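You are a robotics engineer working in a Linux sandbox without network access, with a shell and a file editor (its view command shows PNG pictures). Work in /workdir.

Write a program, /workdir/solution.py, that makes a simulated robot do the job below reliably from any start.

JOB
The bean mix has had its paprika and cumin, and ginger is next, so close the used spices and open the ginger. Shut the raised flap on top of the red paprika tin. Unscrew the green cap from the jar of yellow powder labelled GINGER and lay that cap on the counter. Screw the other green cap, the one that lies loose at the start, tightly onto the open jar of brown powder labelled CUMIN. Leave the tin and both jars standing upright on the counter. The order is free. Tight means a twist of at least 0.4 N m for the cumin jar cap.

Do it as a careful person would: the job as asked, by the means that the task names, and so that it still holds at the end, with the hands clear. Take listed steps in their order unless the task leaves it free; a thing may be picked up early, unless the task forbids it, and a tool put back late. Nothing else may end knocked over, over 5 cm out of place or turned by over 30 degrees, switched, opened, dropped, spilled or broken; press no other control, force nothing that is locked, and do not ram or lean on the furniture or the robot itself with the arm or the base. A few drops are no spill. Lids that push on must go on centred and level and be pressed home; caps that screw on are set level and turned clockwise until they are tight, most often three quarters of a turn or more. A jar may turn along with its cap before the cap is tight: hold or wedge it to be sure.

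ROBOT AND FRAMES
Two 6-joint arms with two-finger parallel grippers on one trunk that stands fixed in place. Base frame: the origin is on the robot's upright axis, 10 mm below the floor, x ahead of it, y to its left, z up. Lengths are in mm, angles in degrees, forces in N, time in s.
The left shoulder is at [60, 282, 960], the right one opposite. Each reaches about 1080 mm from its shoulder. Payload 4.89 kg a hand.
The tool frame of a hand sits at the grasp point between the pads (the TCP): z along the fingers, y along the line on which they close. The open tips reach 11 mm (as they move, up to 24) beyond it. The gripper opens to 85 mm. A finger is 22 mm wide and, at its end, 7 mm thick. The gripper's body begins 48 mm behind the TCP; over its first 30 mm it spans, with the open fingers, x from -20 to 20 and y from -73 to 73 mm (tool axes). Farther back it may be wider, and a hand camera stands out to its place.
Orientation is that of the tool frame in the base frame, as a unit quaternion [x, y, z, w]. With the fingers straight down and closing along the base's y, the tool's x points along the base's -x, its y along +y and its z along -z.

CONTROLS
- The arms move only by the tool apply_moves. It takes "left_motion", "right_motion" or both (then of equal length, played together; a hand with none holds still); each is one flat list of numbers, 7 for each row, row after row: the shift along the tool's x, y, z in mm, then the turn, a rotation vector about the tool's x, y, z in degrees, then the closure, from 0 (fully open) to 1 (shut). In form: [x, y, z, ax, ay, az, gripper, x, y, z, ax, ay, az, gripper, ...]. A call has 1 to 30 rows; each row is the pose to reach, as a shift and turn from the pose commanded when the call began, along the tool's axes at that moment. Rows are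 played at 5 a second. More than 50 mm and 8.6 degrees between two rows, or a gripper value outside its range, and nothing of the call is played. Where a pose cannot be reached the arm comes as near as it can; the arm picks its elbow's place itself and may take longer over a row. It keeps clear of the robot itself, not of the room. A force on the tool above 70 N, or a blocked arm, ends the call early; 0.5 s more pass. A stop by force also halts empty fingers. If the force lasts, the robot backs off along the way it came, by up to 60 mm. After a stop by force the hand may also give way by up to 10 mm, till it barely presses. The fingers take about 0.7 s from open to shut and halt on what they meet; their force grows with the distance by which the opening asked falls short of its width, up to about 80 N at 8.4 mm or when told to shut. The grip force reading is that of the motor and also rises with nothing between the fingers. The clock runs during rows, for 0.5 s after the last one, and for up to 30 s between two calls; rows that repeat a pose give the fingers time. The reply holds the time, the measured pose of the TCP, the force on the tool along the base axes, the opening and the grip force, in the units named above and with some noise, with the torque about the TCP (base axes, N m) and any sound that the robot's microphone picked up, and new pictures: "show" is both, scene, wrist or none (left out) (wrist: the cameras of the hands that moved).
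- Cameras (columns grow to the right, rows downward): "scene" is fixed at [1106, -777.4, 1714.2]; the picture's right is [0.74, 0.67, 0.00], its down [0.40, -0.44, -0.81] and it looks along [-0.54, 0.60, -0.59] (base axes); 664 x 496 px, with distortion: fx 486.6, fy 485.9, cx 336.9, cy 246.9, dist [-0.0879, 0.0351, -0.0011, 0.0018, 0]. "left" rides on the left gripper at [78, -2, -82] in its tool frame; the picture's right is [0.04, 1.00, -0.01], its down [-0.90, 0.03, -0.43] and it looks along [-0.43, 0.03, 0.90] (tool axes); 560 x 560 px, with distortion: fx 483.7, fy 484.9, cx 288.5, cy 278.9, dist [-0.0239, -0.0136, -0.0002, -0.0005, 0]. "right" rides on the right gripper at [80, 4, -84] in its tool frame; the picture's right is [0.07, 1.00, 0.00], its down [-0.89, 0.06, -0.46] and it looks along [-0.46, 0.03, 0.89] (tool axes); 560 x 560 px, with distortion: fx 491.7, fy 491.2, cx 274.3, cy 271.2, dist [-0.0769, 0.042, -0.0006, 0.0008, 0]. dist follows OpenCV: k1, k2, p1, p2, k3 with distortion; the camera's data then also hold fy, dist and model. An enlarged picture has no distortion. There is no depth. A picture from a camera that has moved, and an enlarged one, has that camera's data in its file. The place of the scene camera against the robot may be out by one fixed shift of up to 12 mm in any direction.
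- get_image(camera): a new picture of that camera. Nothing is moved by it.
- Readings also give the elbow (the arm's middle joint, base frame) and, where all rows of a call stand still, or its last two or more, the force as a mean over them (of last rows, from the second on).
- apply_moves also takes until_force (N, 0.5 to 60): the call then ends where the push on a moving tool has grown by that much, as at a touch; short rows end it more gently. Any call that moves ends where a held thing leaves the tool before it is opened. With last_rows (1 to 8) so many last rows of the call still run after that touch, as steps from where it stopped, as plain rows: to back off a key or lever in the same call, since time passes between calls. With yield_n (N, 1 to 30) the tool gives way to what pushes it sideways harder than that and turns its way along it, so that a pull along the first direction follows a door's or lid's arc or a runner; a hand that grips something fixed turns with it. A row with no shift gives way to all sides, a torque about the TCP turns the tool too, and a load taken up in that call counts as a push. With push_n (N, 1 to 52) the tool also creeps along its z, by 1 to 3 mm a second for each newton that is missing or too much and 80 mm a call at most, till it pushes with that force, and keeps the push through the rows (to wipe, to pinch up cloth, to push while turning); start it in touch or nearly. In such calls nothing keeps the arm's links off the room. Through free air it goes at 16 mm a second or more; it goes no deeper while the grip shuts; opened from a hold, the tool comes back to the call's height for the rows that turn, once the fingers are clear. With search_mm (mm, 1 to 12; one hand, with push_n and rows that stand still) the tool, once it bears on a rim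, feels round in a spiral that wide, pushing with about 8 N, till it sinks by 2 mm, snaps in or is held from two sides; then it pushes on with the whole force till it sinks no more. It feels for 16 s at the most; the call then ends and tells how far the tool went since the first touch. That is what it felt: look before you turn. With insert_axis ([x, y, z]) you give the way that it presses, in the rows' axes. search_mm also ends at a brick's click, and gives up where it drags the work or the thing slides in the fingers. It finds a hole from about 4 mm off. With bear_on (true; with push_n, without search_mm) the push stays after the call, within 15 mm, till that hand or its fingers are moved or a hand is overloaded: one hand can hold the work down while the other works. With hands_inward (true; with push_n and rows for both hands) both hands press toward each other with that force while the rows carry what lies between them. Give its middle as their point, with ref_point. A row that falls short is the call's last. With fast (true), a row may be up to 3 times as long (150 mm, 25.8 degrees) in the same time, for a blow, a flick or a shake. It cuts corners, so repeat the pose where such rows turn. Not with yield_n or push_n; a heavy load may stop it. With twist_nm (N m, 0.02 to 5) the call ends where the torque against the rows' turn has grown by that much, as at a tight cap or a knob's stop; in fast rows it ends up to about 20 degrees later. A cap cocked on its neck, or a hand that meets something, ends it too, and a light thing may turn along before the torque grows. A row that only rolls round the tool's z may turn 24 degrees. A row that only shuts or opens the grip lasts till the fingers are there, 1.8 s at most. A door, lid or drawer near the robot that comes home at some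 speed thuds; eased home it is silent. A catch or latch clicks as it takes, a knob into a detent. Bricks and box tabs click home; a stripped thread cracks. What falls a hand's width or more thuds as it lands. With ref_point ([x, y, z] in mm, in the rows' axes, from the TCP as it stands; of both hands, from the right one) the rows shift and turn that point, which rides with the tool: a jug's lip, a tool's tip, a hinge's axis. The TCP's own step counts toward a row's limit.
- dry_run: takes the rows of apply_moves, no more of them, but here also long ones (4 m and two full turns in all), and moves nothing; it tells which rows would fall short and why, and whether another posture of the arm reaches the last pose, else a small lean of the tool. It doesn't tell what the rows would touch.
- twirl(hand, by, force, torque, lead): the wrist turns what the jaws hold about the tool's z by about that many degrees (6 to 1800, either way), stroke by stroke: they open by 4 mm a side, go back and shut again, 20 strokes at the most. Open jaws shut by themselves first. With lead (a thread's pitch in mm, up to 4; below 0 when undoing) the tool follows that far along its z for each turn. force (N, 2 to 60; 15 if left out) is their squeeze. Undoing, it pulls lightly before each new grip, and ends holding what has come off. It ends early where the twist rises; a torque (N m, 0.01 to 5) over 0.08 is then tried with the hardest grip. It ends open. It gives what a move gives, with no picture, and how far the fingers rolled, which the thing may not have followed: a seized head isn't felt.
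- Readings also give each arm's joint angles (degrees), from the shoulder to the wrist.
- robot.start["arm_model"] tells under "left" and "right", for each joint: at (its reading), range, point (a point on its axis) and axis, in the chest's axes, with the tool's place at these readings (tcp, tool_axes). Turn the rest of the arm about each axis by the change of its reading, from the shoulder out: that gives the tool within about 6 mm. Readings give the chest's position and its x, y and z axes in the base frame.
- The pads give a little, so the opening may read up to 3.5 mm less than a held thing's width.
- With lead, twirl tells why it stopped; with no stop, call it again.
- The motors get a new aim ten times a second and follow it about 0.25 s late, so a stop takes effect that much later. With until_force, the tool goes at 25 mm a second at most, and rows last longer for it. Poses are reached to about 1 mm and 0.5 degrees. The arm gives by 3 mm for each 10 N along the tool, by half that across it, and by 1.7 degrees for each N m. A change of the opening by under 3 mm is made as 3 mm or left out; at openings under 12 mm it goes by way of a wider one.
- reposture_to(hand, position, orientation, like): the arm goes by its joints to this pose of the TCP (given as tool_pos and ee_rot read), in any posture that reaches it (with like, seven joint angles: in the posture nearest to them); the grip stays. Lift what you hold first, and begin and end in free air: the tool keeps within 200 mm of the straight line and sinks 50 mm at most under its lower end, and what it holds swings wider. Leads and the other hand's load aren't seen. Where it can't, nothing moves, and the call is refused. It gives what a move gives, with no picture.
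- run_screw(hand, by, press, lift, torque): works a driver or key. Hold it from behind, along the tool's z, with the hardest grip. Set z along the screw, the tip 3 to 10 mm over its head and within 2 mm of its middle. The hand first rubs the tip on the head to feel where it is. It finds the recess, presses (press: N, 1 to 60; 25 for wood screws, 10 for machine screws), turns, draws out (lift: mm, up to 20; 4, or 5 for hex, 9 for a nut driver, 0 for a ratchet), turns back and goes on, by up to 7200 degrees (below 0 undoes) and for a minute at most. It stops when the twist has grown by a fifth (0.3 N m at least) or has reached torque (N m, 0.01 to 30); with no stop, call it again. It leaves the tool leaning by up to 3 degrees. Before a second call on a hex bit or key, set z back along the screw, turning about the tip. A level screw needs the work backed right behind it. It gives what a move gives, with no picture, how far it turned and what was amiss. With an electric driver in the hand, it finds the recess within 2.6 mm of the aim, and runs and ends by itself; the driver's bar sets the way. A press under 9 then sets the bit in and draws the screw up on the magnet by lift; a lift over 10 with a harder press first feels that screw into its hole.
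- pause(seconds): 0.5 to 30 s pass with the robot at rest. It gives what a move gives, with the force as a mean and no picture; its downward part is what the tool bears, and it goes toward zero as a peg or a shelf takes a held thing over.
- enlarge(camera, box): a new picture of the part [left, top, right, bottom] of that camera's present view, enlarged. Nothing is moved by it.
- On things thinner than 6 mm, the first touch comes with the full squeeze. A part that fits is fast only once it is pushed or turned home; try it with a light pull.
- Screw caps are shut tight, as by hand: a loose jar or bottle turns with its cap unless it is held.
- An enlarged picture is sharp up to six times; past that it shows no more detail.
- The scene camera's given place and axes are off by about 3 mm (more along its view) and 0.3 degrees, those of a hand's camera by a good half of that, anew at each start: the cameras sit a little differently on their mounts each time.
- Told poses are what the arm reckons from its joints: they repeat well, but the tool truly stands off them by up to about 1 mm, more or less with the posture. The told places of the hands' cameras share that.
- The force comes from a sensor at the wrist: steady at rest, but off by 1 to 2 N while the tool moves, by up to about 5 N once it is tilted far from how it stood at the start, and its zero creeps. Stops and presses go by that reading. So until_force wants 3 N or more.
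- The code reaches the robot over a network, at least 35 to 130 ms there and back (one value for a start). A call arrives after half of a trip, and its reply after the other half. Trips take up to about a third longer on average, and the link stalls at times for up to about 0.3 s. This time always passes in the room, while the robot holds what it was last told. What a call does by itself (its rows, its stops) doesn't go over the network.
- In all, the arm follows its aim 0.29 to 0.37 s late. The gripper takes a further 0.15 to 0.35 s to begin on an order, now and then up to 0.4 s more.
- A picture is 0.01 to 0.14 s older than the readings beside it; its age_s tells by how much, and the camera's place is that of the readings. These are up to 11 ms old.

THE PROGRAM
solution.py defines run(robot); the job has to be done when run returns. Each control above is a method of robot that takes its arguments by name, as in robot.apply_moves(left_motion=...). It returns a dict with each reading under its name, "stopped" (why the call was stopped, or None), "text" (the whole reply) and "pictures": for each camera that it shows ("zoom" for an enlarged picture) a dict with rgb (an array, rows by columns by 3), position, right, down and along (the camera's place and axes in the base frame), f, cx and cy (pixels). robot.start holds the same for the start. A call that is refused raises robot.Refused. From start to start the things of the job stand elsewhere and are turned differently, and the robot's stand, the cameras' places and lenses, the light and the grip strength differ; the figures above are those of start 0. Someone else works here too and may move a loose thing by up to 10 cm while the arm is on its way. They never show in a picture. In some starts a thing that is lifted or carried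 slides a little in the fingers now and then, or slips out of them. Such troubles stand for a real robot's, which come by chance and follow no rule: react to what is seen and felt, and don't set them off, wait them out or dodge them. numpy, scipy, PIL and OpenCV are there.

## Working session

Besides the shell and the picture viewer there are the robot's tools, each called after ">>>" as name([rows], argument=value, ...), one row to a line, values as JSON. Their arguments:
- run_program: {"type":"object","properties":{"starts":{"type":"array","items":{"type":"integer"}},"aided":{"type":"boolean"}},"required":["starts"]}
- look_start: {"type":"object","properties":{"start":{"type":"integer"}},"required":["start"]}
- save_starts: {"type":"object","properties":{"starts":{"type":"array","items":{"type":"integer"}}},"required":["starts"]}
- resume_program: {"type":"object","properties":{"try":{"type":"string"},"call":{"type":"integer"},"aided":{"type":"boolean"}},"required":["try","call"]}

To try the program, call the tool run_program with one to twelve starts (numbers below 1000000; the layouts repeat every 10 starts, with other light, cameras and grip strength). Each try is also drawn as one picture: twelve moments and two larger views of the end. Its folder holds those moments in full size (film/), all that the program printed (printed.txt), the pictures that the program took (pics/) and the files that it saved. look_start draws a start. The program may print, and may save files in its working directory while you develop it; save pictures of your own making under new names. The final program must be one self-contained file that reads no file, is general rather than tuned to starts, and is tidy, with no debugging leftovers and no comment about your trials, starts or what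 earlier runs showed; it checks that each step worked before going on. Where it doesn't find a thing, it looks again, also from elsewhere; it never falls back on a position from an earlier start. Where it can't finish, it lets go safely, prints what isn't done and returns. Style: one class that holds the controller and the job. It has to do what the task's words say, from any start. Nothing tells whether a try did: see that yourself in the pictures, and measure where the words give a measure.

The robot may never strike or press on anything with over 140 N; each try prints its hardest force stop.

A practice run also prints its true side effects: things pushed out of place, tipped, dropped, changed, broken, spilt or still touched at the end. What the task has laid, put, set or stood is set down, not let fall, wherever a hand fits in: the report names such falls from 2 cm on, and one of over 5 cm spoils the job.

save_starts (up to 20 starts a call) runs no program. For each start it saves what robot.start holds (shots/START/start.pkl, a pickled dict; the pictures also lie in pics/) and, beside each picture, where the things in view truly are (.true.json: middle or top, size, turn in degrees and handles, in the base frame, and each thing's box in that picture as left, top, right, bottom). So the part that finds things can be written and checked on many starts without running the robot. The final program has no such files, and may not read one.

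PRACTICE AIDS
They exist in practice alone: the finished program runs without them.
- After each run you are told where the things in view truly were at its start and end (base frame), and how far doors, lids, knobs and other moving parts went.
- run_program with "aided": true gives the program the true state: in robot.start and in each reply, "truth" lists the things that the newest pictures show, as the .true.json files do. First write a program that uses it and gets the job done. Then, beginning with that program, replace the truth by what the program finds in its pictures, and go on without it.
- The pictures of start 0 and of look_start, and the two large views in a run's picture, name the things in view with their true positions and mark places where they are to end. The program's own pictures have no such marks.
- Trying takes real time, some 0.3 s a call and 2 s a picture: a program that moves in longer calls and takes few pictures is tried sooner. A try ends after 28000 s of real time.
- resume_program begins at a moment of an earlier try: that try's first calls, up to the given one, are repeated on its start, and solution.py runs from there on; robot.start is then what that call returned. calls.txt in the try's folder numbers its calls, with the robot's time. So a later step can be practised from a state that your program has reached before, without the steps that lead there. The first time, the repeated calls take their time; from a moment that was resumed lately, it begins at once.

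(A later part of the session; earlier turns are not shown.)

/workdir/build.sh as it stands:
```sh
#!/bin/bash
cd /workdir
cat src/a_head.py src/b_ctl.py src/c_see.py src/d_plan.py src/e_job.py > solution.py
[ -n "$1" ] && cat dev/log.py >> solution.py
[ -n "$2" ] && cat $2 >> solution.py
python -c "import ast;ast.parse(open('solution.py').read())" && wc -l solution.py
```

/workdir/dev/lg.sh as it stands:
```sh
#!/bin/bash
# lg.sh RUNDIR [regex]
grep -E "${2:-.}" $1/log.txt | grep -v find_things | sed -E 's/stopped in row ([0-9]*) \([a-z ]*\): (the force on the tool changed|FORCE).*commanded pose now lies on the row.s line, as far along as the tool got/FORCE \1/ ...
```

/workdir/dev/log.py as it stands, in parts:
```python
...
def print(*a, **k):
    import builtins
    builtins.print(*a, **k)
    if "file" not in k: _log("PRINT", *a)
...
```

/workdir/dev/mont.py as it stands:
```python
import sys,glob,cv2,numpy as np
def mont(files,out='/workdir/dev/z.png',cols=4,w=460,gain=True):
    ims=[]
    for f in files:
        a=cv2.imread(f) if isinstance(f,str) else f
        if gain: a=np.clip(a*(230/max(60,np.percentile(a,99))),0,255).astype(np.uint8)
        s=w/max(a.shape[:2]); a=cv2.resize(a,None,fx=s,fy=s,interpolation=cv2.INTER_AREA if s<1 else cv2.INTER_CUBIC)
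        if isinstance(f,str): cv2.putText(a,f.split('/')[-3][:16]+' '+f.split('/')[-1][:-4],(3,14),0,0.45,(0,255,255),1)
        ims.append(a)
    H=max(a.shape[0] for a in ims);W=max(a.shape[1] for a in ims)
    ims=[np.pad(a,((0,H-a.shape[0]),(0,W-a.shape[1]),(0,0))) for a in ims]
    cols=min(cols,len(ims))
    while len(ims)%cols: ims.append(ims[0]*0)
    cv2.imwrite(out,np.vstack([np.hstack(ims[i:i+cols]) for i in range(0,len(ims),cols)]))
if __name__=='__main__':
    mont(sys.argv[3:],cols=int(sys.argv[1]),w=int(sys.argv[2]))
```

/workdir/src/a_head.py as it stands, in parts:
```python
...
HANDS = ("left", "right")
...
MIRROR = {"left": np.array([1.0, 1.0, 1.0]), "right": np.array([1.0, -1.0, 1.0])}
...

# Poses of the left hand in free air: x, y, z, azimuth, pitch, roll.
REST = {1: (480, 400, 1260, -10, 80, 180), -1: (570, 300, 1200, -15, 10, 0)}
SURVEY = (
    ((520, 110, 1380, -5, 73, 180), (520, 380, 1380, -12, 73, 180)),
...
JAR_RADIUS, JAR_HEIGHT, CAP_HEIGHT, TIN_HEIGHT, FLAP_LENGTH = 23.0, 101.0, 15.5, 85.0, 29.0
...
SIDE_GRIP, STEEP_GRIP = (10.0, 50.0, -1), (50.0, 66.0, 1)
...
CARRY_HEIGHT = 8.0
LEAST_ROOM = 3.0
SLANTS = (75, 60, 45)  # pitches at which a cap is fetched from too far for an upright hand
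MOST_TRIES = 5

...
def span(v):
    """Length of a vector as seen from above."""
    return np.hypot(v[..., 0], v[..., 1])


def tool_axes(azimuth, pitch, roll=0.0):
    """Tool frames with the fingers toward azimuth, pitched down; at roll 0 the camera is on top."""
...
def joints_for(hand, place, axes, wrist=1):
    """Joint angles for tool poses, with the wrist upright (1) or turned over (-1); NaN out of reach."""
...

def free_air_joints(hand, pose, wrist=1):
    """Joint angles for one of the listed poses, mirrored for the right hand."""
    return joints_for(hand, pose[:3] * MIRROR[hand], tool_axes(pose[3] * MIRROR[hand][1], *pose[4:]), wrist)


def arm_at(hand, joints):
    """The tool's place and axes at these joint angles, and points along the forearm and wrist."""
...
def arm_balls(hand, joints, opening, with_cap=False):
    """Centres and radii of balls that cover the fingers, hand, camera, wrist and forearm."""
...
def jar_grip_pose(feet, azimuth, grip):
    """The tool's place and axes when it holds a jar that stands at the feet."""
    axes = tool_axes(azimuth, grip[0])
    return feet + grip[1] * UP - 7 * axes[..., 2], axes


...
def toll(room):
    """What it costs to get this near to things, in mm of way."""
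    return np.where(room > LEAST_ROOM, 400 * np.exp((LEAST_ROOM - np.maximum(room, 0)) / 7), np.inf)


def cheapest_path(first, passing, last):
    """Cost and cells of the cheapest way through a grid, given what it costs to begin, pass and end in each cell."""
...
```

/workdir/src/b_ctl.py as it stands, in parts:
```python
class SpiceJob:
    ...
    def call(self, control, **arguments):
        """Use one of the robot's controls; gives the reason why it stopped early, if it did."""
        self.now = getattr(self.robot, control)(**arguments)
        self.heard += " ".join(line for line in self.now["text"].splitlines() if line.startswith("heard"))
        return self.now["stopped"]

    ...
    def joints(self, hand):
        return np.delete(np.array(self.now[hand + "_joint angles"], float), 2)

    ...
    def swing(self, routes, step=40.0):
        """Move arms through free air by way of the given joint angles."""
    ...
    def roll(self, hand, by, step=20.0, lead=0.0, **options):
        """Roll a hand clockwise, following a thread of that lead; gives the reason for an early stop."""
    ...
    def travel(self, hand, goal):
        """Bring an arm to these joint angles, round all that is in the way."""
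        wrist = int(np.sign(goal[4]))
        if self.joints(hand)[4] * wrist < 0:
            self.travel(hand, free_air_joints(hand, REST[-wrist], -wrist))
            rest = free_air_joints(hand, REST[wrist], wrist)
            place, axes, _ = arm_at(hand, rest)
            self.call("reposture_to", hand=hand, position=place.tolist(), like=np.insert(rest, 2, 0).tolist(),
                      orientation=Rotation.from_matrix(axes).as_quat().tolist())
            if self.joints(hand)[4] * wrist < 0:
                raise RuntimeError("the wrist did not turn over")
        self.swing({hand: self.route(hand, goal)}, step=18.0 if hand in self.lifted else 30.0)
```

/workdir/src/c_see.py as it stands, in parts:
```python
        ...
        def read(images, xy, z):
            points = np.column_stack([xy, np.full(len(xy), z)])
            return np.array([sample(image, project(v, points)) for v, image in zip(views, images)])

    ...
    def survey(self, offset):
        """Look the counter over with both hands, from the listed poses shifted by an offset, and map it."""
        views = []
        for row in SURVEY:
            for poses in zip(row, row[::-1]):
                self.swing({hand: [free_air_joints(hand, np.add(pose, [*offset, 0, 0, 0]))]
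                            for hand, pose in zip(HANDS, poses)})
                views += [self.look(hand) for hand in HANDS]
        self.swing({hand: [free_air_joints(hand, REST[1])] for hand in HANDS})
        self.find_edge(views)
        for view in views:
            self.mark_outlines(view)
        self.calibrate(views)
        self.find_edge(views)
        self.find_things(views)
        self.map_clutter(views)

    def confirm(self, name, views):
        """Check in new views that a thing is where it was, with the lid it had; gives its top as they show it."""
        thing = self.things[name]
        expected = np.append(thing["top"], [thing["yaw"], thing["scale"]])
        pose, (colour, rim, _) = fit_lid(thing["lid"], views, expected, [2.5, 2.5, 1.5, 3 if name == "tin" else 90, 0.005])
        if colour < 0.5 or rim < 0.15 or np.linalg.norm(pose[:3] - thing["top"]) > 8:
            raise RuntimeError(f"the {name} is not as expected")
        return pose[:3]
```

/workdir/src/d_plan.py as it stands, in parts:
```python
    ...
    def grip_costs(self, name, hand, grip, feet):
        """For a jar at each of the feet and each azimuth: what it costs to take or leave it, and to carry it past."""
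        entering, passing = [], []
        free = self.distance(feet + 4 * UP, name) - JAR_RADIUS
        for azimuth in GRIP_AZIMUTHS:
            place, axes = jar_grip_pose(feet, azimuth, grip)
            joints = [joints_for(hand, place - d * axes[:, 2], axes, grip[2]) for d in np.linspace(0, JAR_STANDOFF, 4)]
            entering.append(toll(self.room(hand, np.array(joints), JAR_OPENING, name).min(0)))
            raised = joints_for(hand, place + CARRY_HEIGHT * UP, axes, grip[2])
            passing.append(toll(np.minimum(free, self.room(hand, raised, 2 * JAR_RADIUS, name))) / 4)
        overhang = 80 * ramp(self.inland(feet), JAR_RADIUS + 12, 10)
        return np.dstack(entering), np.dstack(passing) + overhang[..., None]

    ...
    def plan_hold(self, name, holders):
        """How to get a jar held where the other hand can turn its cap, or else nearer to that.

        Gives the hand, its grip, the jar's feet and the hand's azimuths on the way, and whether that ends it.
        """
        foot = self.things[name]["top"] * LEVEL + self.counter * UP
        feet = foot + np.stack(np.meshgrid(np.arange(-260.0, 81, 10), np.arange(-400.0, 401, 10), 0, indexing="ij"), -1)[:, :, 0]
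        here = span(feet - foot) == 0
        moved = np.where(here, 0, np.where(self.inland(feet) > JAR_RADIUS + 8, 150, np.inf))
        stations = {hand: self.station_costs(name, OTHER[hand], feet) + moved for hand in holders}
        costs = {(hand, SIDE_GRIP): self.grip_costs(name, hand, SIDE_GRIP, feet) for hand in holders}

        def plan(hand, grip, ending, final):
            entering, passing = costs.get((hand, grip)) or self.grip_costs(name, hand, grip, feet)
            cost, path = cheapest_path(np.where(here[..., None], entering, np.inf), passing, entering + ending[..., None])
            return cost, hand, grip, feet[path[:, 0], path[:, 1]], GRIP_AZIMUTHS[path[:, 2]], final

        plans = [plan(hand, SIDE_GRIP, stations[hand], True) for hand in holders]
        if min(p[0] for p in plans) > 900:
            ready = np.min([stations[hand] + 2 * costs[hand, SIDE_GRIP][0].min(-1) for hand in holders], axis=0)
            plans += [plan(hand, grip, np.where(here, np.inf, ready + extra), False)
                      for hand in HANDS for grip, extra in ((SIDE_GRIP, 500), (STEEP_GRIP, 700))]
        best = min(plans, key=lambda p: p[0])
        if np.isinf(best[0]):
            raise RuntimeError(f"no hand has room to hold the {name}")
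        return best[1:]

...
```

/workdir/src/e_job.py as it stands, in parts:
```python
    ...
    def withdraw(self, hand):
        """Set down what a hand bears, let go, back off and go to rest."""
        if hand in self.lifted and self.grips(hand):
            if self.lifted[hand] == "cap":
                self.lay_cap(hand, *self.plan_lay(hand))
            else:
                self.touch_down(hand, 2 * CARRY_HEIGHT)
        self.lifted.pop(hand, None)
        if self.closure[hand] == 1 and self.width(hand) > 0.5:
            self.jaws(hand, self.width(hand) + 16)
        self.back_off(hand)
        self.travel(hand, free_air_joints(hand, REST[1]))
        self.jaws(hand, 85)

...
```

```bash
cd /workdir && for s in 30 31 37; do echo == $s; dev/lg.sh runs/010_start$s "PLAN|PRINT|reach |fit.*confirm|TWIST|torque grew|heard" 200; done
```

```text
== 30
      fit fold_flap/confirm tin [36] at [ 859.1 -205.4  995.9  412.5] shift [-0.5 -0.8  0.9] scale 0.965 ev [0.89 0.34 0.53]
      fit press_flap/confirm tin [44] at [ 858.8 -206.7  995.8  411.2] shift [-0.8 -2.1  0.8] scale 0.965 ev [0.8 0.38 0.1]
 49   90.5 press_flap/touch_down r [872.8 -200.7 1022.3] F [-1.0 0.3 2.2] Tz 0.01 w 0.0 q6 -134.1 heard: click | FORCE 21
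PLAN cumin left (10.0 50.0 -1) [900.8 215.7 909.1] -49.0 -> [750.8 335.7 909.1] -42.0 19 False real 6
      fit hold_jar/confirm sifter [93] at [ 901.6  216.4 1009.3 1595.9] shift [ 0.7  0.7 -0.2] scale 1.006 ev [0.88 0.43 0.25]
PLAN cumin right (10.0 50.0 -1) [750.5 334.8 909.3] 35.0 -> [750.5 334.8 909.3] 35.0 1 True real 2
      fit hold_jar/confirm sifter [145] at [ 749.9  334.1 1009.8 1663.4] shift [-0.7 -0.7  0.4] scale 0.996 ev [0.98 0.42 0.15]
      fit hold_jar/confirm sifter [149] at [ 751.7  335.1 1009.5 1965.3] shift [1.1 0.2 0.2] scale 0.995 ev [0.93 0.4 0.21]
      fit sight/confirm sifter [153 155 157] at [ 751.1  334.8 1010.1 1598.7] shift [0.6 0.  0.8] scale 0.993 ev [0.95 0.53 0.34]
      fit pick_cap/confirm cap [160] at [ 801.9  233.7  926.  1359.6] shift [ 0.2 -0.9  1.3] scale 0.996 ev [0.9 0.58 0.0]
175  331.1 tighten/roll l [751.5 334.4 1023.4] F [-0.2 0.1 0.4] Tz 0.14 w 46.0 q6 -105.6 TWIST 20
      fit confirm cap [182] at [ 751.8  333.9 1013.2 1849.2] shift [ 0.7 -1.   0.7] scale 0.995 ev [1.0 0.73 0.0]
PLAN ginger right (10.0 50.0 -1) [748.4  74.4 909.7] -21.0 -> [748.4  74.4 909.7] -21.0 1 True real 3
      fit hold_jar/confirm cap [228] at [ 747.5   74.6 1013.8 1840.4] shift [-1.   0.2  0.4] scale 0.991 ev [0.46 0.35 0.0]
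PRINT open_ginger: the ginger is not as expected
PLAN ginger right (10.0 50.0 -1) [748.7  74.2 909.1] -14.0 -> [748.7  74.2 909.1] -14.0 1 True real 4
      fit hold_jar/confirm cap [272] at [ 748.5   73.8 1013.2 2288.5] shift [-0.2 -0.4  0.1] scale 0.992 ev [0.46 0.34 0.0]
PRINT open_ginger: the ginger is not as expected
PLAN ginger right (10.0 50.0 -1) [748.9  74.5 908.9] 42.0 -> [748.9  74.5 908.9] 42.0 1 True real 3
      fit hold_jar/confirm cap [316] at [ 749.6   74.2 1012.6 1585.1] shift [ 0.7 -0.3 -0.2] scale 0.990 ev [0.99 0.63 0.0]
      fit hold_jar/confirm cap [320] at [ 749.    74.4 1013.2 2018.4] shift [ 0.1 -0.   0.4] scale 0.990 ev [1.0 0.73 0.0]
      fit sight/confirm cap [324 326 328] at [ 748.5   74.5 1013.9 1565.3] shift [-0.4 -0.   1.1] scale 0.998 ev [0.7 0.48 0.0]
PRINT All done.
== 31
      fit fold_flap/confirm tin [37] at [ 860.9 -269.2  981.5  502.7] shift [ 2.   0.2 -0.5] scale 0.977 ev [0.82 0.36 0.37]
      fit press_flap/confirm tin [46] at [ 859.2 -270.6  982.5  505.4] shift [ 0.3 -1.2  0.6] scale 0.978 ev [0.8 0.4 0.16]
 51   98.2 press_flap/touch_down r [848.0 -263.0 1005.7] F [0.0 -0.1 3.0] Tz -0.01 w 0.0 q6 -52.2 heard: click | FORCE 21
PLAN cumin right (10.0 50.0 -1) [809.4  19.9 895.4] 7.0 -> [809.4  19.9 895.4] 7.0 1 True real 2
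      fit hold_jar/confirm sifter [94] at [ 809.    20.   995.1 1563.5] shift [-0.4  0.1 -0.8] scale 1.008 ev [0.96 0.32 0.24]
      fit hold_jar/confirm sifter [98] at [ 812.3   19.9  993.7 1387.5] shift [ 2.9  0.  -2.2] scale 1.008 ev [0.98 0.4 0.29]
      fit sight/confirm sifter [102 104 106] at [ 809.9   19.3  994.7 1746.9] shift [ 0.5 -0.5 -1.2] scale 1.004 ev [0.97 0.53 0.25]
      fit pick_cap/confirm cap [109] at [ 841.6  164.9  911.4 2464.8] shift [-1.5  0.4  0.8] scale 0.999 ev [0.94 0.64 0.0]
124  242.1 tighten/roll l [809.9 18.3 1008.3] F [0.7 -0.9 1.2] Tz 0.2 w 46.5 q6 -105.7 TWIST 20
      fit confirm cap [131] at [ 809.9   19.4  998.5 1702.9] shift [ 0.   0.1 -0.7] scale 1.008 ev [1.0 0.74 0.0]
PLAN ginger left (10.0 50.0 -1) [ 851.6 -110.   896.2] 7.0 -> [ 851.6 -110.   896.2] 7.0 1 True real 3
      fit hold_jar/confirm cap [177] at [ 848.1 -110.2  999.1 1649.3] shift [-3.5 -0.2 -1.7] scale 0.989 ev [0.86 0.5 0.0]
      fit hold_jar/confirm cap [181] at [ 848.2 -110.1  999.2 1332.4] shift [-3.4 -0.1 -1.6] scale 0.988 ev [1.0 0.71 0.0]
      fit sight/confirm cap [186 188 190] at [ 852.2 -109.2  999.2 1054.1] shift [ 0.5  0.8 -1.7] scale 0.997 ev [0.85 0.55 0.0]
PRINT All done.
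== 37
      fit fold_flap/confirm tin [37] at [ 931.4 -243.5  983.2  501.3] shift [ 1.1 -0.3 -0. ] scale 0.988 ev [0.81 0.39 0.38]
      fit press_flap/confirm tin [45] at [ 930.3 -243.6  983.2  504.3] shift [-0.  -0.4  0. ] scale 0.988 ev [0.82 0.35 0.17]
 50   86.0 press_flap/touch_down r [921.4 -231.8 1011.0] F [0.7 0.1 1.5] Tz 0.03 w 0.0 q6 126.8 heard: click | FORCE 21
PLAN cumin left (50.0 66.0 1) [953.5 135.5 897.4] -42.0 -> [823.5 275.5 897.4] -35.0 24 False real 6
      fit hold_jar/confirm sifter [93] at [ 953.8  135.7  998.3 1671.7] shift [ 0.2  0.2 -0.4] scale 1.009 ev [0.93 0.46 0.3]
PLAN cumin right (10.0 50.0 -1) [823.8 274.1 896.5] 35.0 -> [823.8 274.1 896.5] 35.0 1 True real 2
      fit hold_jar/confirm sifter [144] at [824.3 274.1 997.5 832.5] shift [0.4 0.1 0.9] scale 1.006 ev [0.99 0.43 0.11]
      fit hold_jar/confirm sifter [148] at [824.9 274.7 997.  841.2] shift [1.  0.6 0.5] scale 1.006 ev [1.0 0.42 0.21]
      fit sight/confirm sifter [152 154 156] at [ 823.7  274.1  996.5 1261.6] shift [-0.1  0.1 -0.1] scale 1.005 ev [0.96 0.49 0.26]
      fit pick_cap/confirm cap [160] at [ 892.2  190.9  912.5 1421.5] shift [-0.8 -1.2  0.7] scale 0.999 ev [0.94 0.6 0.0]
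175  327.3 tighten/roll l [823.9 274.1 1012.1] F [0.4 0.6 0.1] Tz 0.16 w 46.1 q6 -105.8 TWIST 20
      fit confirm cap [182] at [ 824.7  273.5 1001.1  842.3] shift [ 1.  -0.6  1.4] scale 1.007 ev [1.0 0.76 0.0]
PLAN ginger left (10.0 50.0 -1) [ 865.4 -110.2  896.6] 0.0 -> [ 835.4 -120.2  896.6] 0.0 4 True real 7
      fit hold_jar/confirm cap [228] at [ 865.6 -110.2 1001.3 1404.9] shift [ 0.1 -0.   0.5] scale 0.994 ev [0.53 0.37 0.0]
      fit hold_jar/confirm cap [238] at [ 835.3 -120.5 1001.7 1668.8] shift [-0.1 -0.4  0.8] scale 0.995 ev [0.89 0.64 0.0]
      fit sight/confirm cap [242 244 246] at [ 835.6 -120.2 1001.4 2135.2] shift [ 0.2 -0.   0.6] scale 0.999 ev [0.79 0.55 0.0]
PRINT All done.
```

```bash
cd /workdir && cat dev/t3.py | head -80; cat > dev/t7.py <<'EOF'
exec(open('/workdir/src/a_head.py').read())
np.set_printoptions(precision=1, suppress=True, linewidth=200)
def gap(hp, az, lp, q6s, op):
    jr = joints_for('right', np.array(hp), tool_axes(az, 10.0), -1)
    cr, rr = arm_balls('right', jr, 45.2)
    jl = joints_for('left', np.array(lp), tool_axes(0., 90., 180.))
    for q in q6s:
        j = jl.copy(); j[5] = q
        cl, rl = arm_balls('left', j, op)
        d = np.linalg.norm(cl[:, None] - cr[None], axis=-1) - rl[:, None] - rr[None]
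        a, b = np.unravel_index(d.argmin(), d.shape)
        print(q, round(d.min(), 1), a, b, cl[a], cr[b])
gap((792.9, 43.4, 952.7), -21., (798.8, 41.2, 1041), [-64, -47.1, -35, -27, -18.2, 0], 62.4); print()
gap((792.9, 43.4, 952.7), -21., (800.7, 41.4, 1019.2), [-175, -160, -140, -132, -109.5, -92], 57.7); print()
gap((794.4, 22.4, 945.3), -28., (800.0, 18.7, 1032.3), [-160, -150, -133, -120], 62.3)
EOF
python dev/t7.py
```

```text
import sys,glob,pickle,time,os; sys.path.insert(0,'dev')
from mont import mont
exec(compile(''.join(open(f).read() for f in sorted(glob.glob('src/*.py'))),'solution.py','exec'))
np.set_printoptions(precision=1,suppress=True,linewidth=200)
class R:
    start={}
    def get_image(s,camera): return {'pictures':{camera:s.s}}
def setj(j,h,q,w=85):
    p,a,_=arm_at(h,q); j.now.update({h+'_joint angles':np.insert(q,2,0),h+'_tool_pos':p,h+'_ee_rot':Rotation.from_matrix(a).as_quat(),h+'_grip_width':w})
def load(d):
    r=R();j=SpiceJob(r);V=[]
    for s in pickle.load(open(d+'/shots.pkl','rb')):
        r.s=s;j.now=s['read'];V.append(j.look(s['cam']))
    j.find_edge(V)
    for v in V:j.mark_outlines(v)
    j.calibrate(V);j.find_edge(V);j.find_things(V);j.map_clutter(V)
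    return j
def frommap(f):
    m=pickle.load(open(f,'rb'));j=SpiceJob(R());j.now={};j.things=m['things'];j.counter=m['counter'];j.edge=m['edge']
    j.gaps=ndimage.distance_transform_edt(MAP_H>m['H'][...,None],sampling=(CELL,CELL,LAYER))
    for h in HANDS:setj(j,h,free_air_joints(h,REST[1]))
    return j
def px(p): return int((MAP_Y[-1]-p[1])/2),int((MAP_X[-1]-p[0])/2)
def draw(j):
    H=(j.gaps==0).sum(-1)*LAYER
    im=cv2.applyColorMap(np.clip(H*0.75+20,0,255).astype(np.uint8),cv2.COLORMAP_JET);im[H==0]=0;im[j.inland(MAP_XY)<0]=60
    im=cv2.resize(im[::-1,::-1],None,fx=2,fy=2,interpolation=0)
    for n in j.things:
        t,r=j.bulk(n);cv2.circle(im,px(t),int(r/2),{'cap':(0,255,0),'tin':(0,0,255),'ginger':(0,255,255),'cumin':(40,120,200)}[n],-1)
    return im
def drawarm(im,h,q,w,col):
    for c,r in zip(*arm_balls(h,q,w)): cv2.circle(im,px(c),int(r/2),col,1)
if __name__=='__main__':
    for o in SURVEY_OFFSETS:
        for row in SURVEY:
            for p in row: assert np.isfinite(free_air_joints('left',np.add(p,[*o,0,0,0]))).all(),(o,p)
    print(free_air_joints('left',REST[1]),free_air_joints('right',REST[-1],-1))
    out=[]
    for d in sorted(glob.glob('runs/006_start*')):
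        j=load(d);H=(j.gaps==0).sum(-1)*LAYER
        pickle.dump(dict(H=H,things=j.things,counter=j.counter,edge=j.edge),open(d+'/map.pkl','wb'))
        print(d,{k:v['lid'] for k,v in j.things.items()});out.append(draw(j))
    mont(out,cols=3,w=640,gain=False)
-64 4.2 17 30 [ 747.7   33.9 1083. ] [ 683.    30.5 1089.7]
-47.1 9.3 17 30 [ 752.1   19.3 1083. ] [ 683.    30.5 1089.7]
-35 16.8 17 30 [ 757.7   10.  1083. ] [ 683.    30.5 1089.7]
-27 22.8 17 30 [ 762.4    4.6 1083. ] [ 683.    30.5 1089.7]
-18.2 25.5 22 30 [ 734.1   88.3 1137. ] [ 683.    30.5 1089.7]
0 6.1 22 30 [ 722.6   65.7 1137. ] [ 683.    30.5 1089.7]

-175 21.4 21 30 [ 761.7   50.3 1119.2] [ 683.    30.5 1089.7]
-160 18.7 21 30 [ 760.7   39.9 1119.2] [ 683.    30.5 1089.7]
-140 21.0 21 30 [ 763.7   26.3 1119.2] [ 683.    30.5 1089.7]
-132 23.7 21 30 [ 766.1   21.3 1119.2] [ 683.    30.5 1089.7]
-109.5 8.9 17 22 [ 760.6   71.9 1061.2] [ 717.6   72.3 1048.2]
-92 4.4 17 22 [ 753.3   58.5 1061.2] [ 717.6   72.3 1048.2]

-160 16.5 21 30 [ 760.    18.2 1132.3] [ 701.3   39.3 1079.9]
-150 19.0 21 30 [ 760.7   11.3 1132.3] [ 701.3   39.3 1079.9]
-133 18.0 17 30 [ 776.    64.4 1074.3] [ 701.3   39.3 1079.9]
-120 6.9 17 30 [ 766.4   57.8 1074.3] [ 701.3   39.3 1079.9]
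```

```bash
cd /workdir && cat > dev/t8.py <<'EOF'
exec(open('/workdir/src/a_head.py').read())
np.set_printoptions(precision=1, suppress=True, linewidth=200)
def ev(a,b):
    P,_,L=arm_at('left',np.linspace(a,b,60))
    d=P[-1]-P[0]; t=np.clip((P-P[0])@d/(d@d),0,1)
    off=np.linalg.norm(P-P[0]-t[:,None]*d,axis=1)
    return off.max(), min(P[0,2],P[-1,2])-P[:,2].min(), P
a,b=free_air_joints('left',REST[1]),free_air_joints('left',REST[-1],-1)
print(a,b); o,s,P=ev(a,b); print(o,s); print(P[::6])
for az in (-28,-21,-14,-7,0,7,14,35):
    for ft in ((800,40,900),(750,330,900),(750,-100,900)):
        p,ax=jar_grip_pose(np.array(ft,float),float(az),SIDE_GRIP)
        j=joints_for('right',p,ax,-1)
        if np.isnan(j).any(): continue
        L=arm_at('right',j)[2]; d=span(L-ft); print(az,ft,round(d.min()),L[d.argmin()],j)
EOF
python dev/t8.py; grep -n "reposture" runs/010_start32/calls.txt | head -5
```

```text
[-18.8 -16.3  89.2  81.7  85.2 -28.5] [-16.2 -16.2 110.3  -7.5 -59.3  -6. ]
208.05458539047524 0.0
[[ 480.   400.  1260. ]
 [ 460.   327.5 1236.7]
 [ 442.   261.7 1236.5]
 [ 433.7  208.7 1253.7]
 [ 439.5  173.1 1279.7]
 [ 459.9  156.9 1304.2]
 [ 491.3  160.3 1317.6]
 [ 526.6  181.  1313.2]
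 [ 556.7  215.5 1288.3]
 [ 572.6  259.5 1245.2]]
-28 (750, -100, 900) 115 [ 635.3  -94.5 1088. ] [  30.5   46.1   69.1    6.5 -147.1   15.8]
-21 (800, 40, 900) 117 [ 683.4   29.4 1088.2] [  36.7   63.7   35.1   -9.4 -146.3   15.3]
-21 (750, -100, 900) 138 [ 614.8 -127.3 1089.7] [  28.9   41.7   76.8   13.3 -138.9   11.7]
-14 (800, 40, 900) 140 [ 667.7   -5.  1089.8] [  35.3   57.1   47.8   -0.2 -138.3   11.4]
-14 (750, -100, 900) 163 [ 598.3 -160.8 1090.6] [  26.9   38.1   83.2   18.2 -130.1    8.5]
-7 (800, 40, 900) 164 [ 656.1  -39.5 1090.7] [  33.5   52.4   56.7    6.1 -129.8    8.4]
-7 (750, -100, 900) 190 [ 585.3 -194.9 1091.2] [  24.4   35.1   88.4   21.8 -120.9    6.1]
0 (800, 40, 900) 190 [ 648.3  -74.1 1091.2] [  31.5   48.8   63.5   10.6 -120.9    6.1]
0 (750, -100, 900) 206 [ 544.1 -100.   986.3] [  21.6   32.7   92.5   24.5 -111.2    3.9]
7 (800, 40, 900) 206 [595.6  14.9 986.3] [  29.1   46.    68.7   13.9 -111.8    4. ]
7 (750, -100, 900) 206 [ 545.6 -125.1  986.3] [  18.4   30.8   95.7   26.3 -101.2    2. ]
14 (800, 40, 900) 206 [600.2  -9.8 986.3] [  26.5   43.9   72.5   16.2 -102.3    2.2]
14 (750, -100, 900) 206 [ 550.2 -149.8  986.3] [ 15.1  29.6  97.7  27.3 -91.1   0.2]
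35 (800, 40, 900) 206 [631.3 -78.1 986.3] [ 18.3  42.   76.1  17.6 -73.5  -3. ]
35 (750, 330, 900) 206 [581.3 211.9 986.3] [ 41.4  68.6  24.7  -6.7 -96.3   1.1]
35 (750, -100, 900) 206 [ 581.3 -218.1  986.3] [  5.2  29.8  97.5  25.8 -60.7  -5.7]
92:92 166.6 s reposture_to
172:172 323.4 s reposture_to
210:210 389.6 s reposture_to
216:216 405.8 s reposture_to
293:293 532.6 s reposture_to
```

```bash
cd /workdir && python - <<'EOF'
import re
def sub(f,a,b,c=1):
    s=open(f).read(); assert s.count(a)>=1,(f,a); open(f,'w').write(s.replace(a,b) if c==0 else s.replace(a,b,c))
sub('src/a_head.py','''# Poses of the left hand in free air: x, y, z, azimuth, pitch, roll.
REST = {1: (480, 400, 1260, -10, 80, 180), -1: (570, 300, 1200, -15, 10, 0)}
''','''# Joint angles of an arm at rest, with its wrist upright (1) and turned over (-1).
REST = {1: np.array([-19.0, -16, 89, 82, 85, -28]), -1: np.array([-22.0, -16, 105, 15, -35, -10])}

# Poses from which the left hand looks the counter over: x, y, z, azimuth, pitch, roll.
''')
sub('src/a_head.py','''def free_air_joints(hand, pose, wrist=1):
    """Joint angles for one of the listed poses, mirrored for the right hand."""
    return joints_for(hand, pose[:3] * MIRROR[hand], tool_axes(pose[3] * MIRROR[hand][1], *pose[4:]), wrist)
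''','''def survey_joints(pose):
    """Joint angles for one of the survey's poses; the right arm takes its mirror image with the same."""
    return joints_for("left", pose[:3], tool_axes(*pose[3:]))
''')
sub('src/a_head.py','LEAST_ROOM = 3.0\n','LEAST_ROOM = 3.0\nSPIN_ROOM = 165.0  # how far the arm that holds a jar keeps from its axis, for the other hand to turn there\n')
sub('src/b_ctl.py','''            self.travel(hand, free_air_joints(hand, REST[-wrist], -wrist))
            rest = free_air_joints(hand, REST[wrist], wrist)
            place, axes, _ = arm_at(hand, rest)
            self.call("reposture_to", hand=hand, position=place.tolist(), like=np.insert(rest, 2, 0).tolist(),''','''            self.travel(hand, REST[-wrist])
            place, axes, _ = arm_at(hand, REST[wrist])
            self.call("reposture_to", hand=hand, position=place.tolist(), like=np.insert(REST[wrist], 2, 0).tolist(),''')
sub('src/c_see.py','''                self.swing({hand: [free_air_joints(hand, np.add(pose, [*offset, 0, 0, 0]))]
                            for hand, pose in zip(HANDS, poses)})''','''                self.swing({hand: [survey_joints(np.add(pose, [*offset, 0, 0, 0]))] for hand, pose in zip(HANDS, poses)})''')
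sub('src/c_see.py','[free_air_joints(hand, REST[1])]','[REST[1]]')
sub('src/e_job.py','free_air_joints(hand, REST[1])','REST[1]')
sub('src/c_see.py','if colour < 0.5 or rim < 0.15','if colour < 0.3 or rim < 0.2')
sub('src/d_plan.py','''        """For a jar at each of the feet and each azimuth: what it costs to take or leave it, and to carry it past."""
        entering, passing = [], []''','''        """For a jar at each of the feet and each azimuth: the costs to take or leave it, carry it past and hold it."""
        entering, passing, crowding = [], [], []''')
sub('src/d_plan.py','''2 * JAR_RADIUS, name))) / 4)
''','''2 * JAR_RADIUS, name))) / 4)
            crowding.append(toll(span(arm_at(hand, joints[0])[2] - feet[..., None, :]).min(-1) - SPIN_ROOM))
''')
sub('src/d_plan.py','return np.dstack(entering), np.dstack(passing) + overhang[..., None]','return np.dstack(entering), np.dstack(passing) + overhang[..., None], np.dstack(entering) + np.dstack(crowding)')
sub('src/d_plan.py','''            entering, passing = costs.get((hand, grip)) or self.grip_costs(name, hand, grip, feet)
            cost, path = cheapest_path(np.where(here[..., None], entering, np.inf), passing, entering + ending[..., None])''','''            entering, passing, holding = costs.get((hand, grip)) or self.grip_costs(name, hand, grip, feet)
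            cost, path = cheapest_path(np.where(here[..., None], entering, np.inf), passing,
                                       (holding if final else entering) + ending[..., None])''')
sub('src/d_plan.py','2 * costs[hand, SIDE_GRIP][0].min(-1)','2 * costs[hand, SIDE_GRIP][2].min(-1)')
sub('dev/t3.py','free_air_joints(h,REST[1])','REST[1]')
sub('dev/t8.py',"a,b=free_air_joints('left',REST[1]),free_air_joints('left',REST[-1],-1)","a,b=REST[1],REST[-1]")
EOF
python dev/t8.py | head -12; cat dev/t4.py
```

```text
[-19. -16.  89.  82.  85. -28.] [-22. -16. 105.  15. -35. -10.]
149.40403654949756 22.08481232814006
[[ 483.3  401.5 1260.6]
 [ 470.7  345.8 1242.2]
 [ 459.3  293.6 1239.1]
 [ 453.1  248.7 1249. ]
 [ 454.7  214.1 1268.2]
 [ 465.5  192.3 1291.8]
 [ 485.1  184.6 1314.5]
 [ 511.4  191.1 1331.3]
 [ 541.   210.9 1338.1]
 [ 569.4  242.1 1332.4]]
import sys; sys.path.insert(0,'dev')
from t3 import *
out=[]
for f in sys.argv[1:]:
    j=frommap(f); im=draw(j); print(f)
    def show(t,*a): print('  ',*a,'%.1fs'%(time.time()-t))
    try:
        t=time.time();h,a,p=j.plan_flap(); q=joints_for(h,p[0],a); r=j.route(h,q); show(t,'flap',h,'pitch',round(np.degrees(np.arcsin(-a[2,2]))),q,j.room(h,q[None],0,'tin'))
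    except RuntimeError as e: print('   FAIL',e)
    j.flap_pressed=True;j.things['tin']['holes']=0
    holders=[OTHER[h] for h in HANDS if np.isfinite(j.plan_pick(h,[90])[0])]
    for name,hs,col in (('cumin',holders,(200,200,255)),('ginger',HANDS,(200,255,200))):
      for k in range(2):
        try:
            t=time.time();h,g,feet,az,final=j.plan_hold(name,hs)
            P,A=jar_grip_pose(feet,az,g); Q=joints_for(h,P,A,g[2])
            show(t,name,h,g,feet[0][:2],az[0],feet[-1][:2],az[-1],len(az),final,j.room(h,Q,70,name)[[0,-1]],j.room(h,Q,46,name).min().round())
            drawarm(im,h,Q[0],70,col); cv2.polylines(im,[np.array([px(x) for x in feet])],False,(255,255,255),2)
            setj(j,h,free_air_joints(h,REST[g[2]],g[2]),70); t=time.time(); j.route(h,joints_for(h,P[0]-85*A[0,:,2],A[0],g[2])); 
            j.things[name]['top']=j.things[name]['top']+feet[-1]-feet[0]
            if final:
                setj(j,h,Q[-1],46); j.way_out[h]=85;o=OTHER[h]
                if name=='cumin': print('     pick cost',j.plan_pick(o,[90])[0].round()); del j.things['cap']
                else:
                    setj(j,o,joints_for(o,j.things[name]['top']+35*UP,tool_axes(0.,90.,180.)),62); t=time.time(); show(t,'  lay',j.plan_lay(o)[0])
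                j.way_out={}
                break
        except RuntimeError as e: print('   FAIL',name,e);break
    out.append(im)
mont(out,cols=3,w=640,gain=False)
```

```bash
cd /workdir && python - <<'EOF'
s=open('dev/t4.py').read()
a=s.index("    try:\n        t=time.time();h,a,p=j.plan_flap()"); b=s.index("    holders=")
s=s[:a]+"    j.flap_pressed=True;j.things['tin']['open']=False\n"+s[b:]
s=s.replace("free_air_joints(h,REST[g[2]],g[2])","REST[g[2]]")
open('dev/t4.py','w').write(s)
EOF
python dev/t4.py runs/006_start2*/map.pkl && ./build.sh dev
```

```text
Traceback (most recent call last):
  File "/workdir/dev/t4.py", line 5, in <module>
    j=frommap(f); im=draw(j); print(f)
                     ~~~~^^^
  File "/workdir/dev/t3.py", line 29, in draw
    t,r=j.bulk(n);cv2.circle(im,px(t),int(r/2),{'cap':(0,255,0),'tin':(0,0,255),'ginger':(0,255,255),'cumin':(40,120,200)}[n],-1)
        ~~~~~~^^^
  File "solution.py", line 732, in bulk
    return thing["top"], JAR_RADIUS * thing["scale"]
                                     ^^^^^^^^^^^^^
KeyError: 'open'
```

```bash
cd /workdir && sed -i "s/    for h in HANDS:setj(j,h,REST\[1\])/    for t in j.things.values(): t.setdefault('open',False)\n    for h in HANDS:setj(j,h,REST[1])/" dev/t3.py && python dev/t4.py runs/006_start2*/map.pkl && ./build.sh dev
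```

```text
runs/006_start20/map.pkl
   cumin left (50.0, 66.0, 1) [901.3 215.9] 21.0 [751.3 335.9] 21.0 19 False [69.1 59.4] 53.0 6.5s
   cumin right (10.0, 50.0, -1) [751.3 335.9] 35.0 [751.3 335.9] 35.0 1 True [44.9 44.9] 49.0 1.8s
     pick cost 17.0
   ginger right (10.0, 50.0, -1) [748.9  74. ] 63.0 [748.9  74. ] 63.0 1 True [56.8 56.8] 57.0 3.5s
     lay [834.9 154.  933.1] 0.5s
runs/006_start21/map.pkl
   cumin right (10.0, 50.0, -1) [809.3  20.5] 14.0 [809.3  20.5] 14.0 1 True [56.8 56.8] 57.0 1.9s
     pick cost 3.0
   ginger left (10.0, 50.0, -1) [ 851.5 -109.2] -7.0 [ 851.5 -109.2] -7.0 1 True [31.4 31.4] 35.0 3.5s
     lay [ 793.5 -365.2  917.5] 0.5s
runs/006_start22/map.pkl
   cumin right (10.0, 50.0, -1) [868.9 -29.9] -28.0 [778.9  50.1] 7.0 12 True [24.5 27.3] 24.0 1.9s
     pick cost 5.0
   ginger left (10.0, 50.0, -1) [727.3 -74.2] -21.0 [727.3 -74.2] -21.0 1 True [56.8 56.8] 57.0 3.7s
     lay [ 797.3 -154.2  926.3] 0.5s
runs/006_start23/map.pkl
   cumin right (10.0, 50.0, -1) [779.8 -52.2] 7.0 [799.8  17.8] 7.0 8 True [53.2 56.8] 52.0 2.0s
     pick cost 2.0
   ginger left (10.0, 50.0, -1) [ 866.6 -121.6] -7.0 [ 836.6 -121.6] -7.0 4 True [40.9 41.4] 41.0 3.0s
     lay [ 810.6 -377.6  921.5] 0.4s
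runs/006_start24/map.pkl
   cumin right (10.0, 50.0, -1) [807.8  98.7] 28.0 [807.8  58.7] 28.0 5 True [56.8 56.8] 54.0 1.8s
     pick cost 3.0
   ginger left (10.0, 50.0, -1) [898.2 -87.5] -7.0 [ 828.2 -117.5] -7.0 8 True [51.1 56.8] 51.0 3.0s
     lay [ 786.2 -373.5  933.4] 0.4s
runs/006_start25/map.pkl
   cumin right (10.0, 50.0, -1) [937.4  89.7] 14.0 [837.4 129.7] 14.0 11 True [10.9 56.8] 18.0 1.4s
     pick cost 3.0
   ginger right (10.0, 50.0, -1) [958.4  10.5] 14.0 [798.4  30.5] 14.0 17 True [39.4 43.4] 39.0 2.7s
     lay [804.4 238.5 927. ] 0.3s
runs/006_start26/map.pkl
   cumin right (10.0, 50.0, -1) [914.1 118.2] 14.0 [844.1 138.2] 14.0 8 True [45.7 56.8] 46.0 1.5s
     pick cost 4.0
   ginger left (10.0, 50.0, -1) [796.9 -30. ] -21.0 [796.9 -30. ] -21.0 1 True [56.8 56.8] 57.0 3.5s
     lay [ 818.9 -158.   916.1] 0.2s
runs/006_start27/map.pkl
   cumin left (50.0, 66.0, 1) [953.5 135.2] -49.0 [823.5 275.2] -49.0 24 False [39.2 93.1] 25.0 5.9s
   cumin right (10.0, 50.0, -1) [823.5 275.2] 35.0 [823.5 275.2] 35.0 1 True [45.4 45.4] 47.0 1.6s
     pick cost 18.0
   ginger left (10.0, 50.0, -1) [ 865.  -110.3] 0.0 [ 845.  -130.3] -7.0 3 True [37.  53.4] 43.0 3.1s
     lay [ 867.  -338.3  922.7] 0.2s
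runs/006_start28/map.pkl
   cumin right (10.0, 50.0, -1) [804.3 111. ] 35.0 [804.3 111. ] 35.0 1 True [56.8 56.8] 57.0 1.8s
     pick cost 25.0
   ginger left (10.0, 50.0, -1) [ 842.9 -142. ] -28.0 [ 842.9 -142. ] -28.0 1 True [56.8 56.8] 57.0 3.2s
     lay [ 816.9 -286.   921.7] 0.4s
runs/006_start29/map.pkl
   cumin right (10.0, 50.0, -1) [897.7 -79.1] -28.0 [797.7  20.9] 7.0 11 True [24.4 56.8] 30.0 1.7s
     pick cost 2.0
   ginger left (10.0, 50.0, -1) [ 820.5 -166.1] -28.0 [ 820.5 -166.1] -28.0 1 True [48.4 48.4] 49.0 3.3s
     lay [ 794.5 -374.1  927.8] 0.5s
1225 solution.py
```

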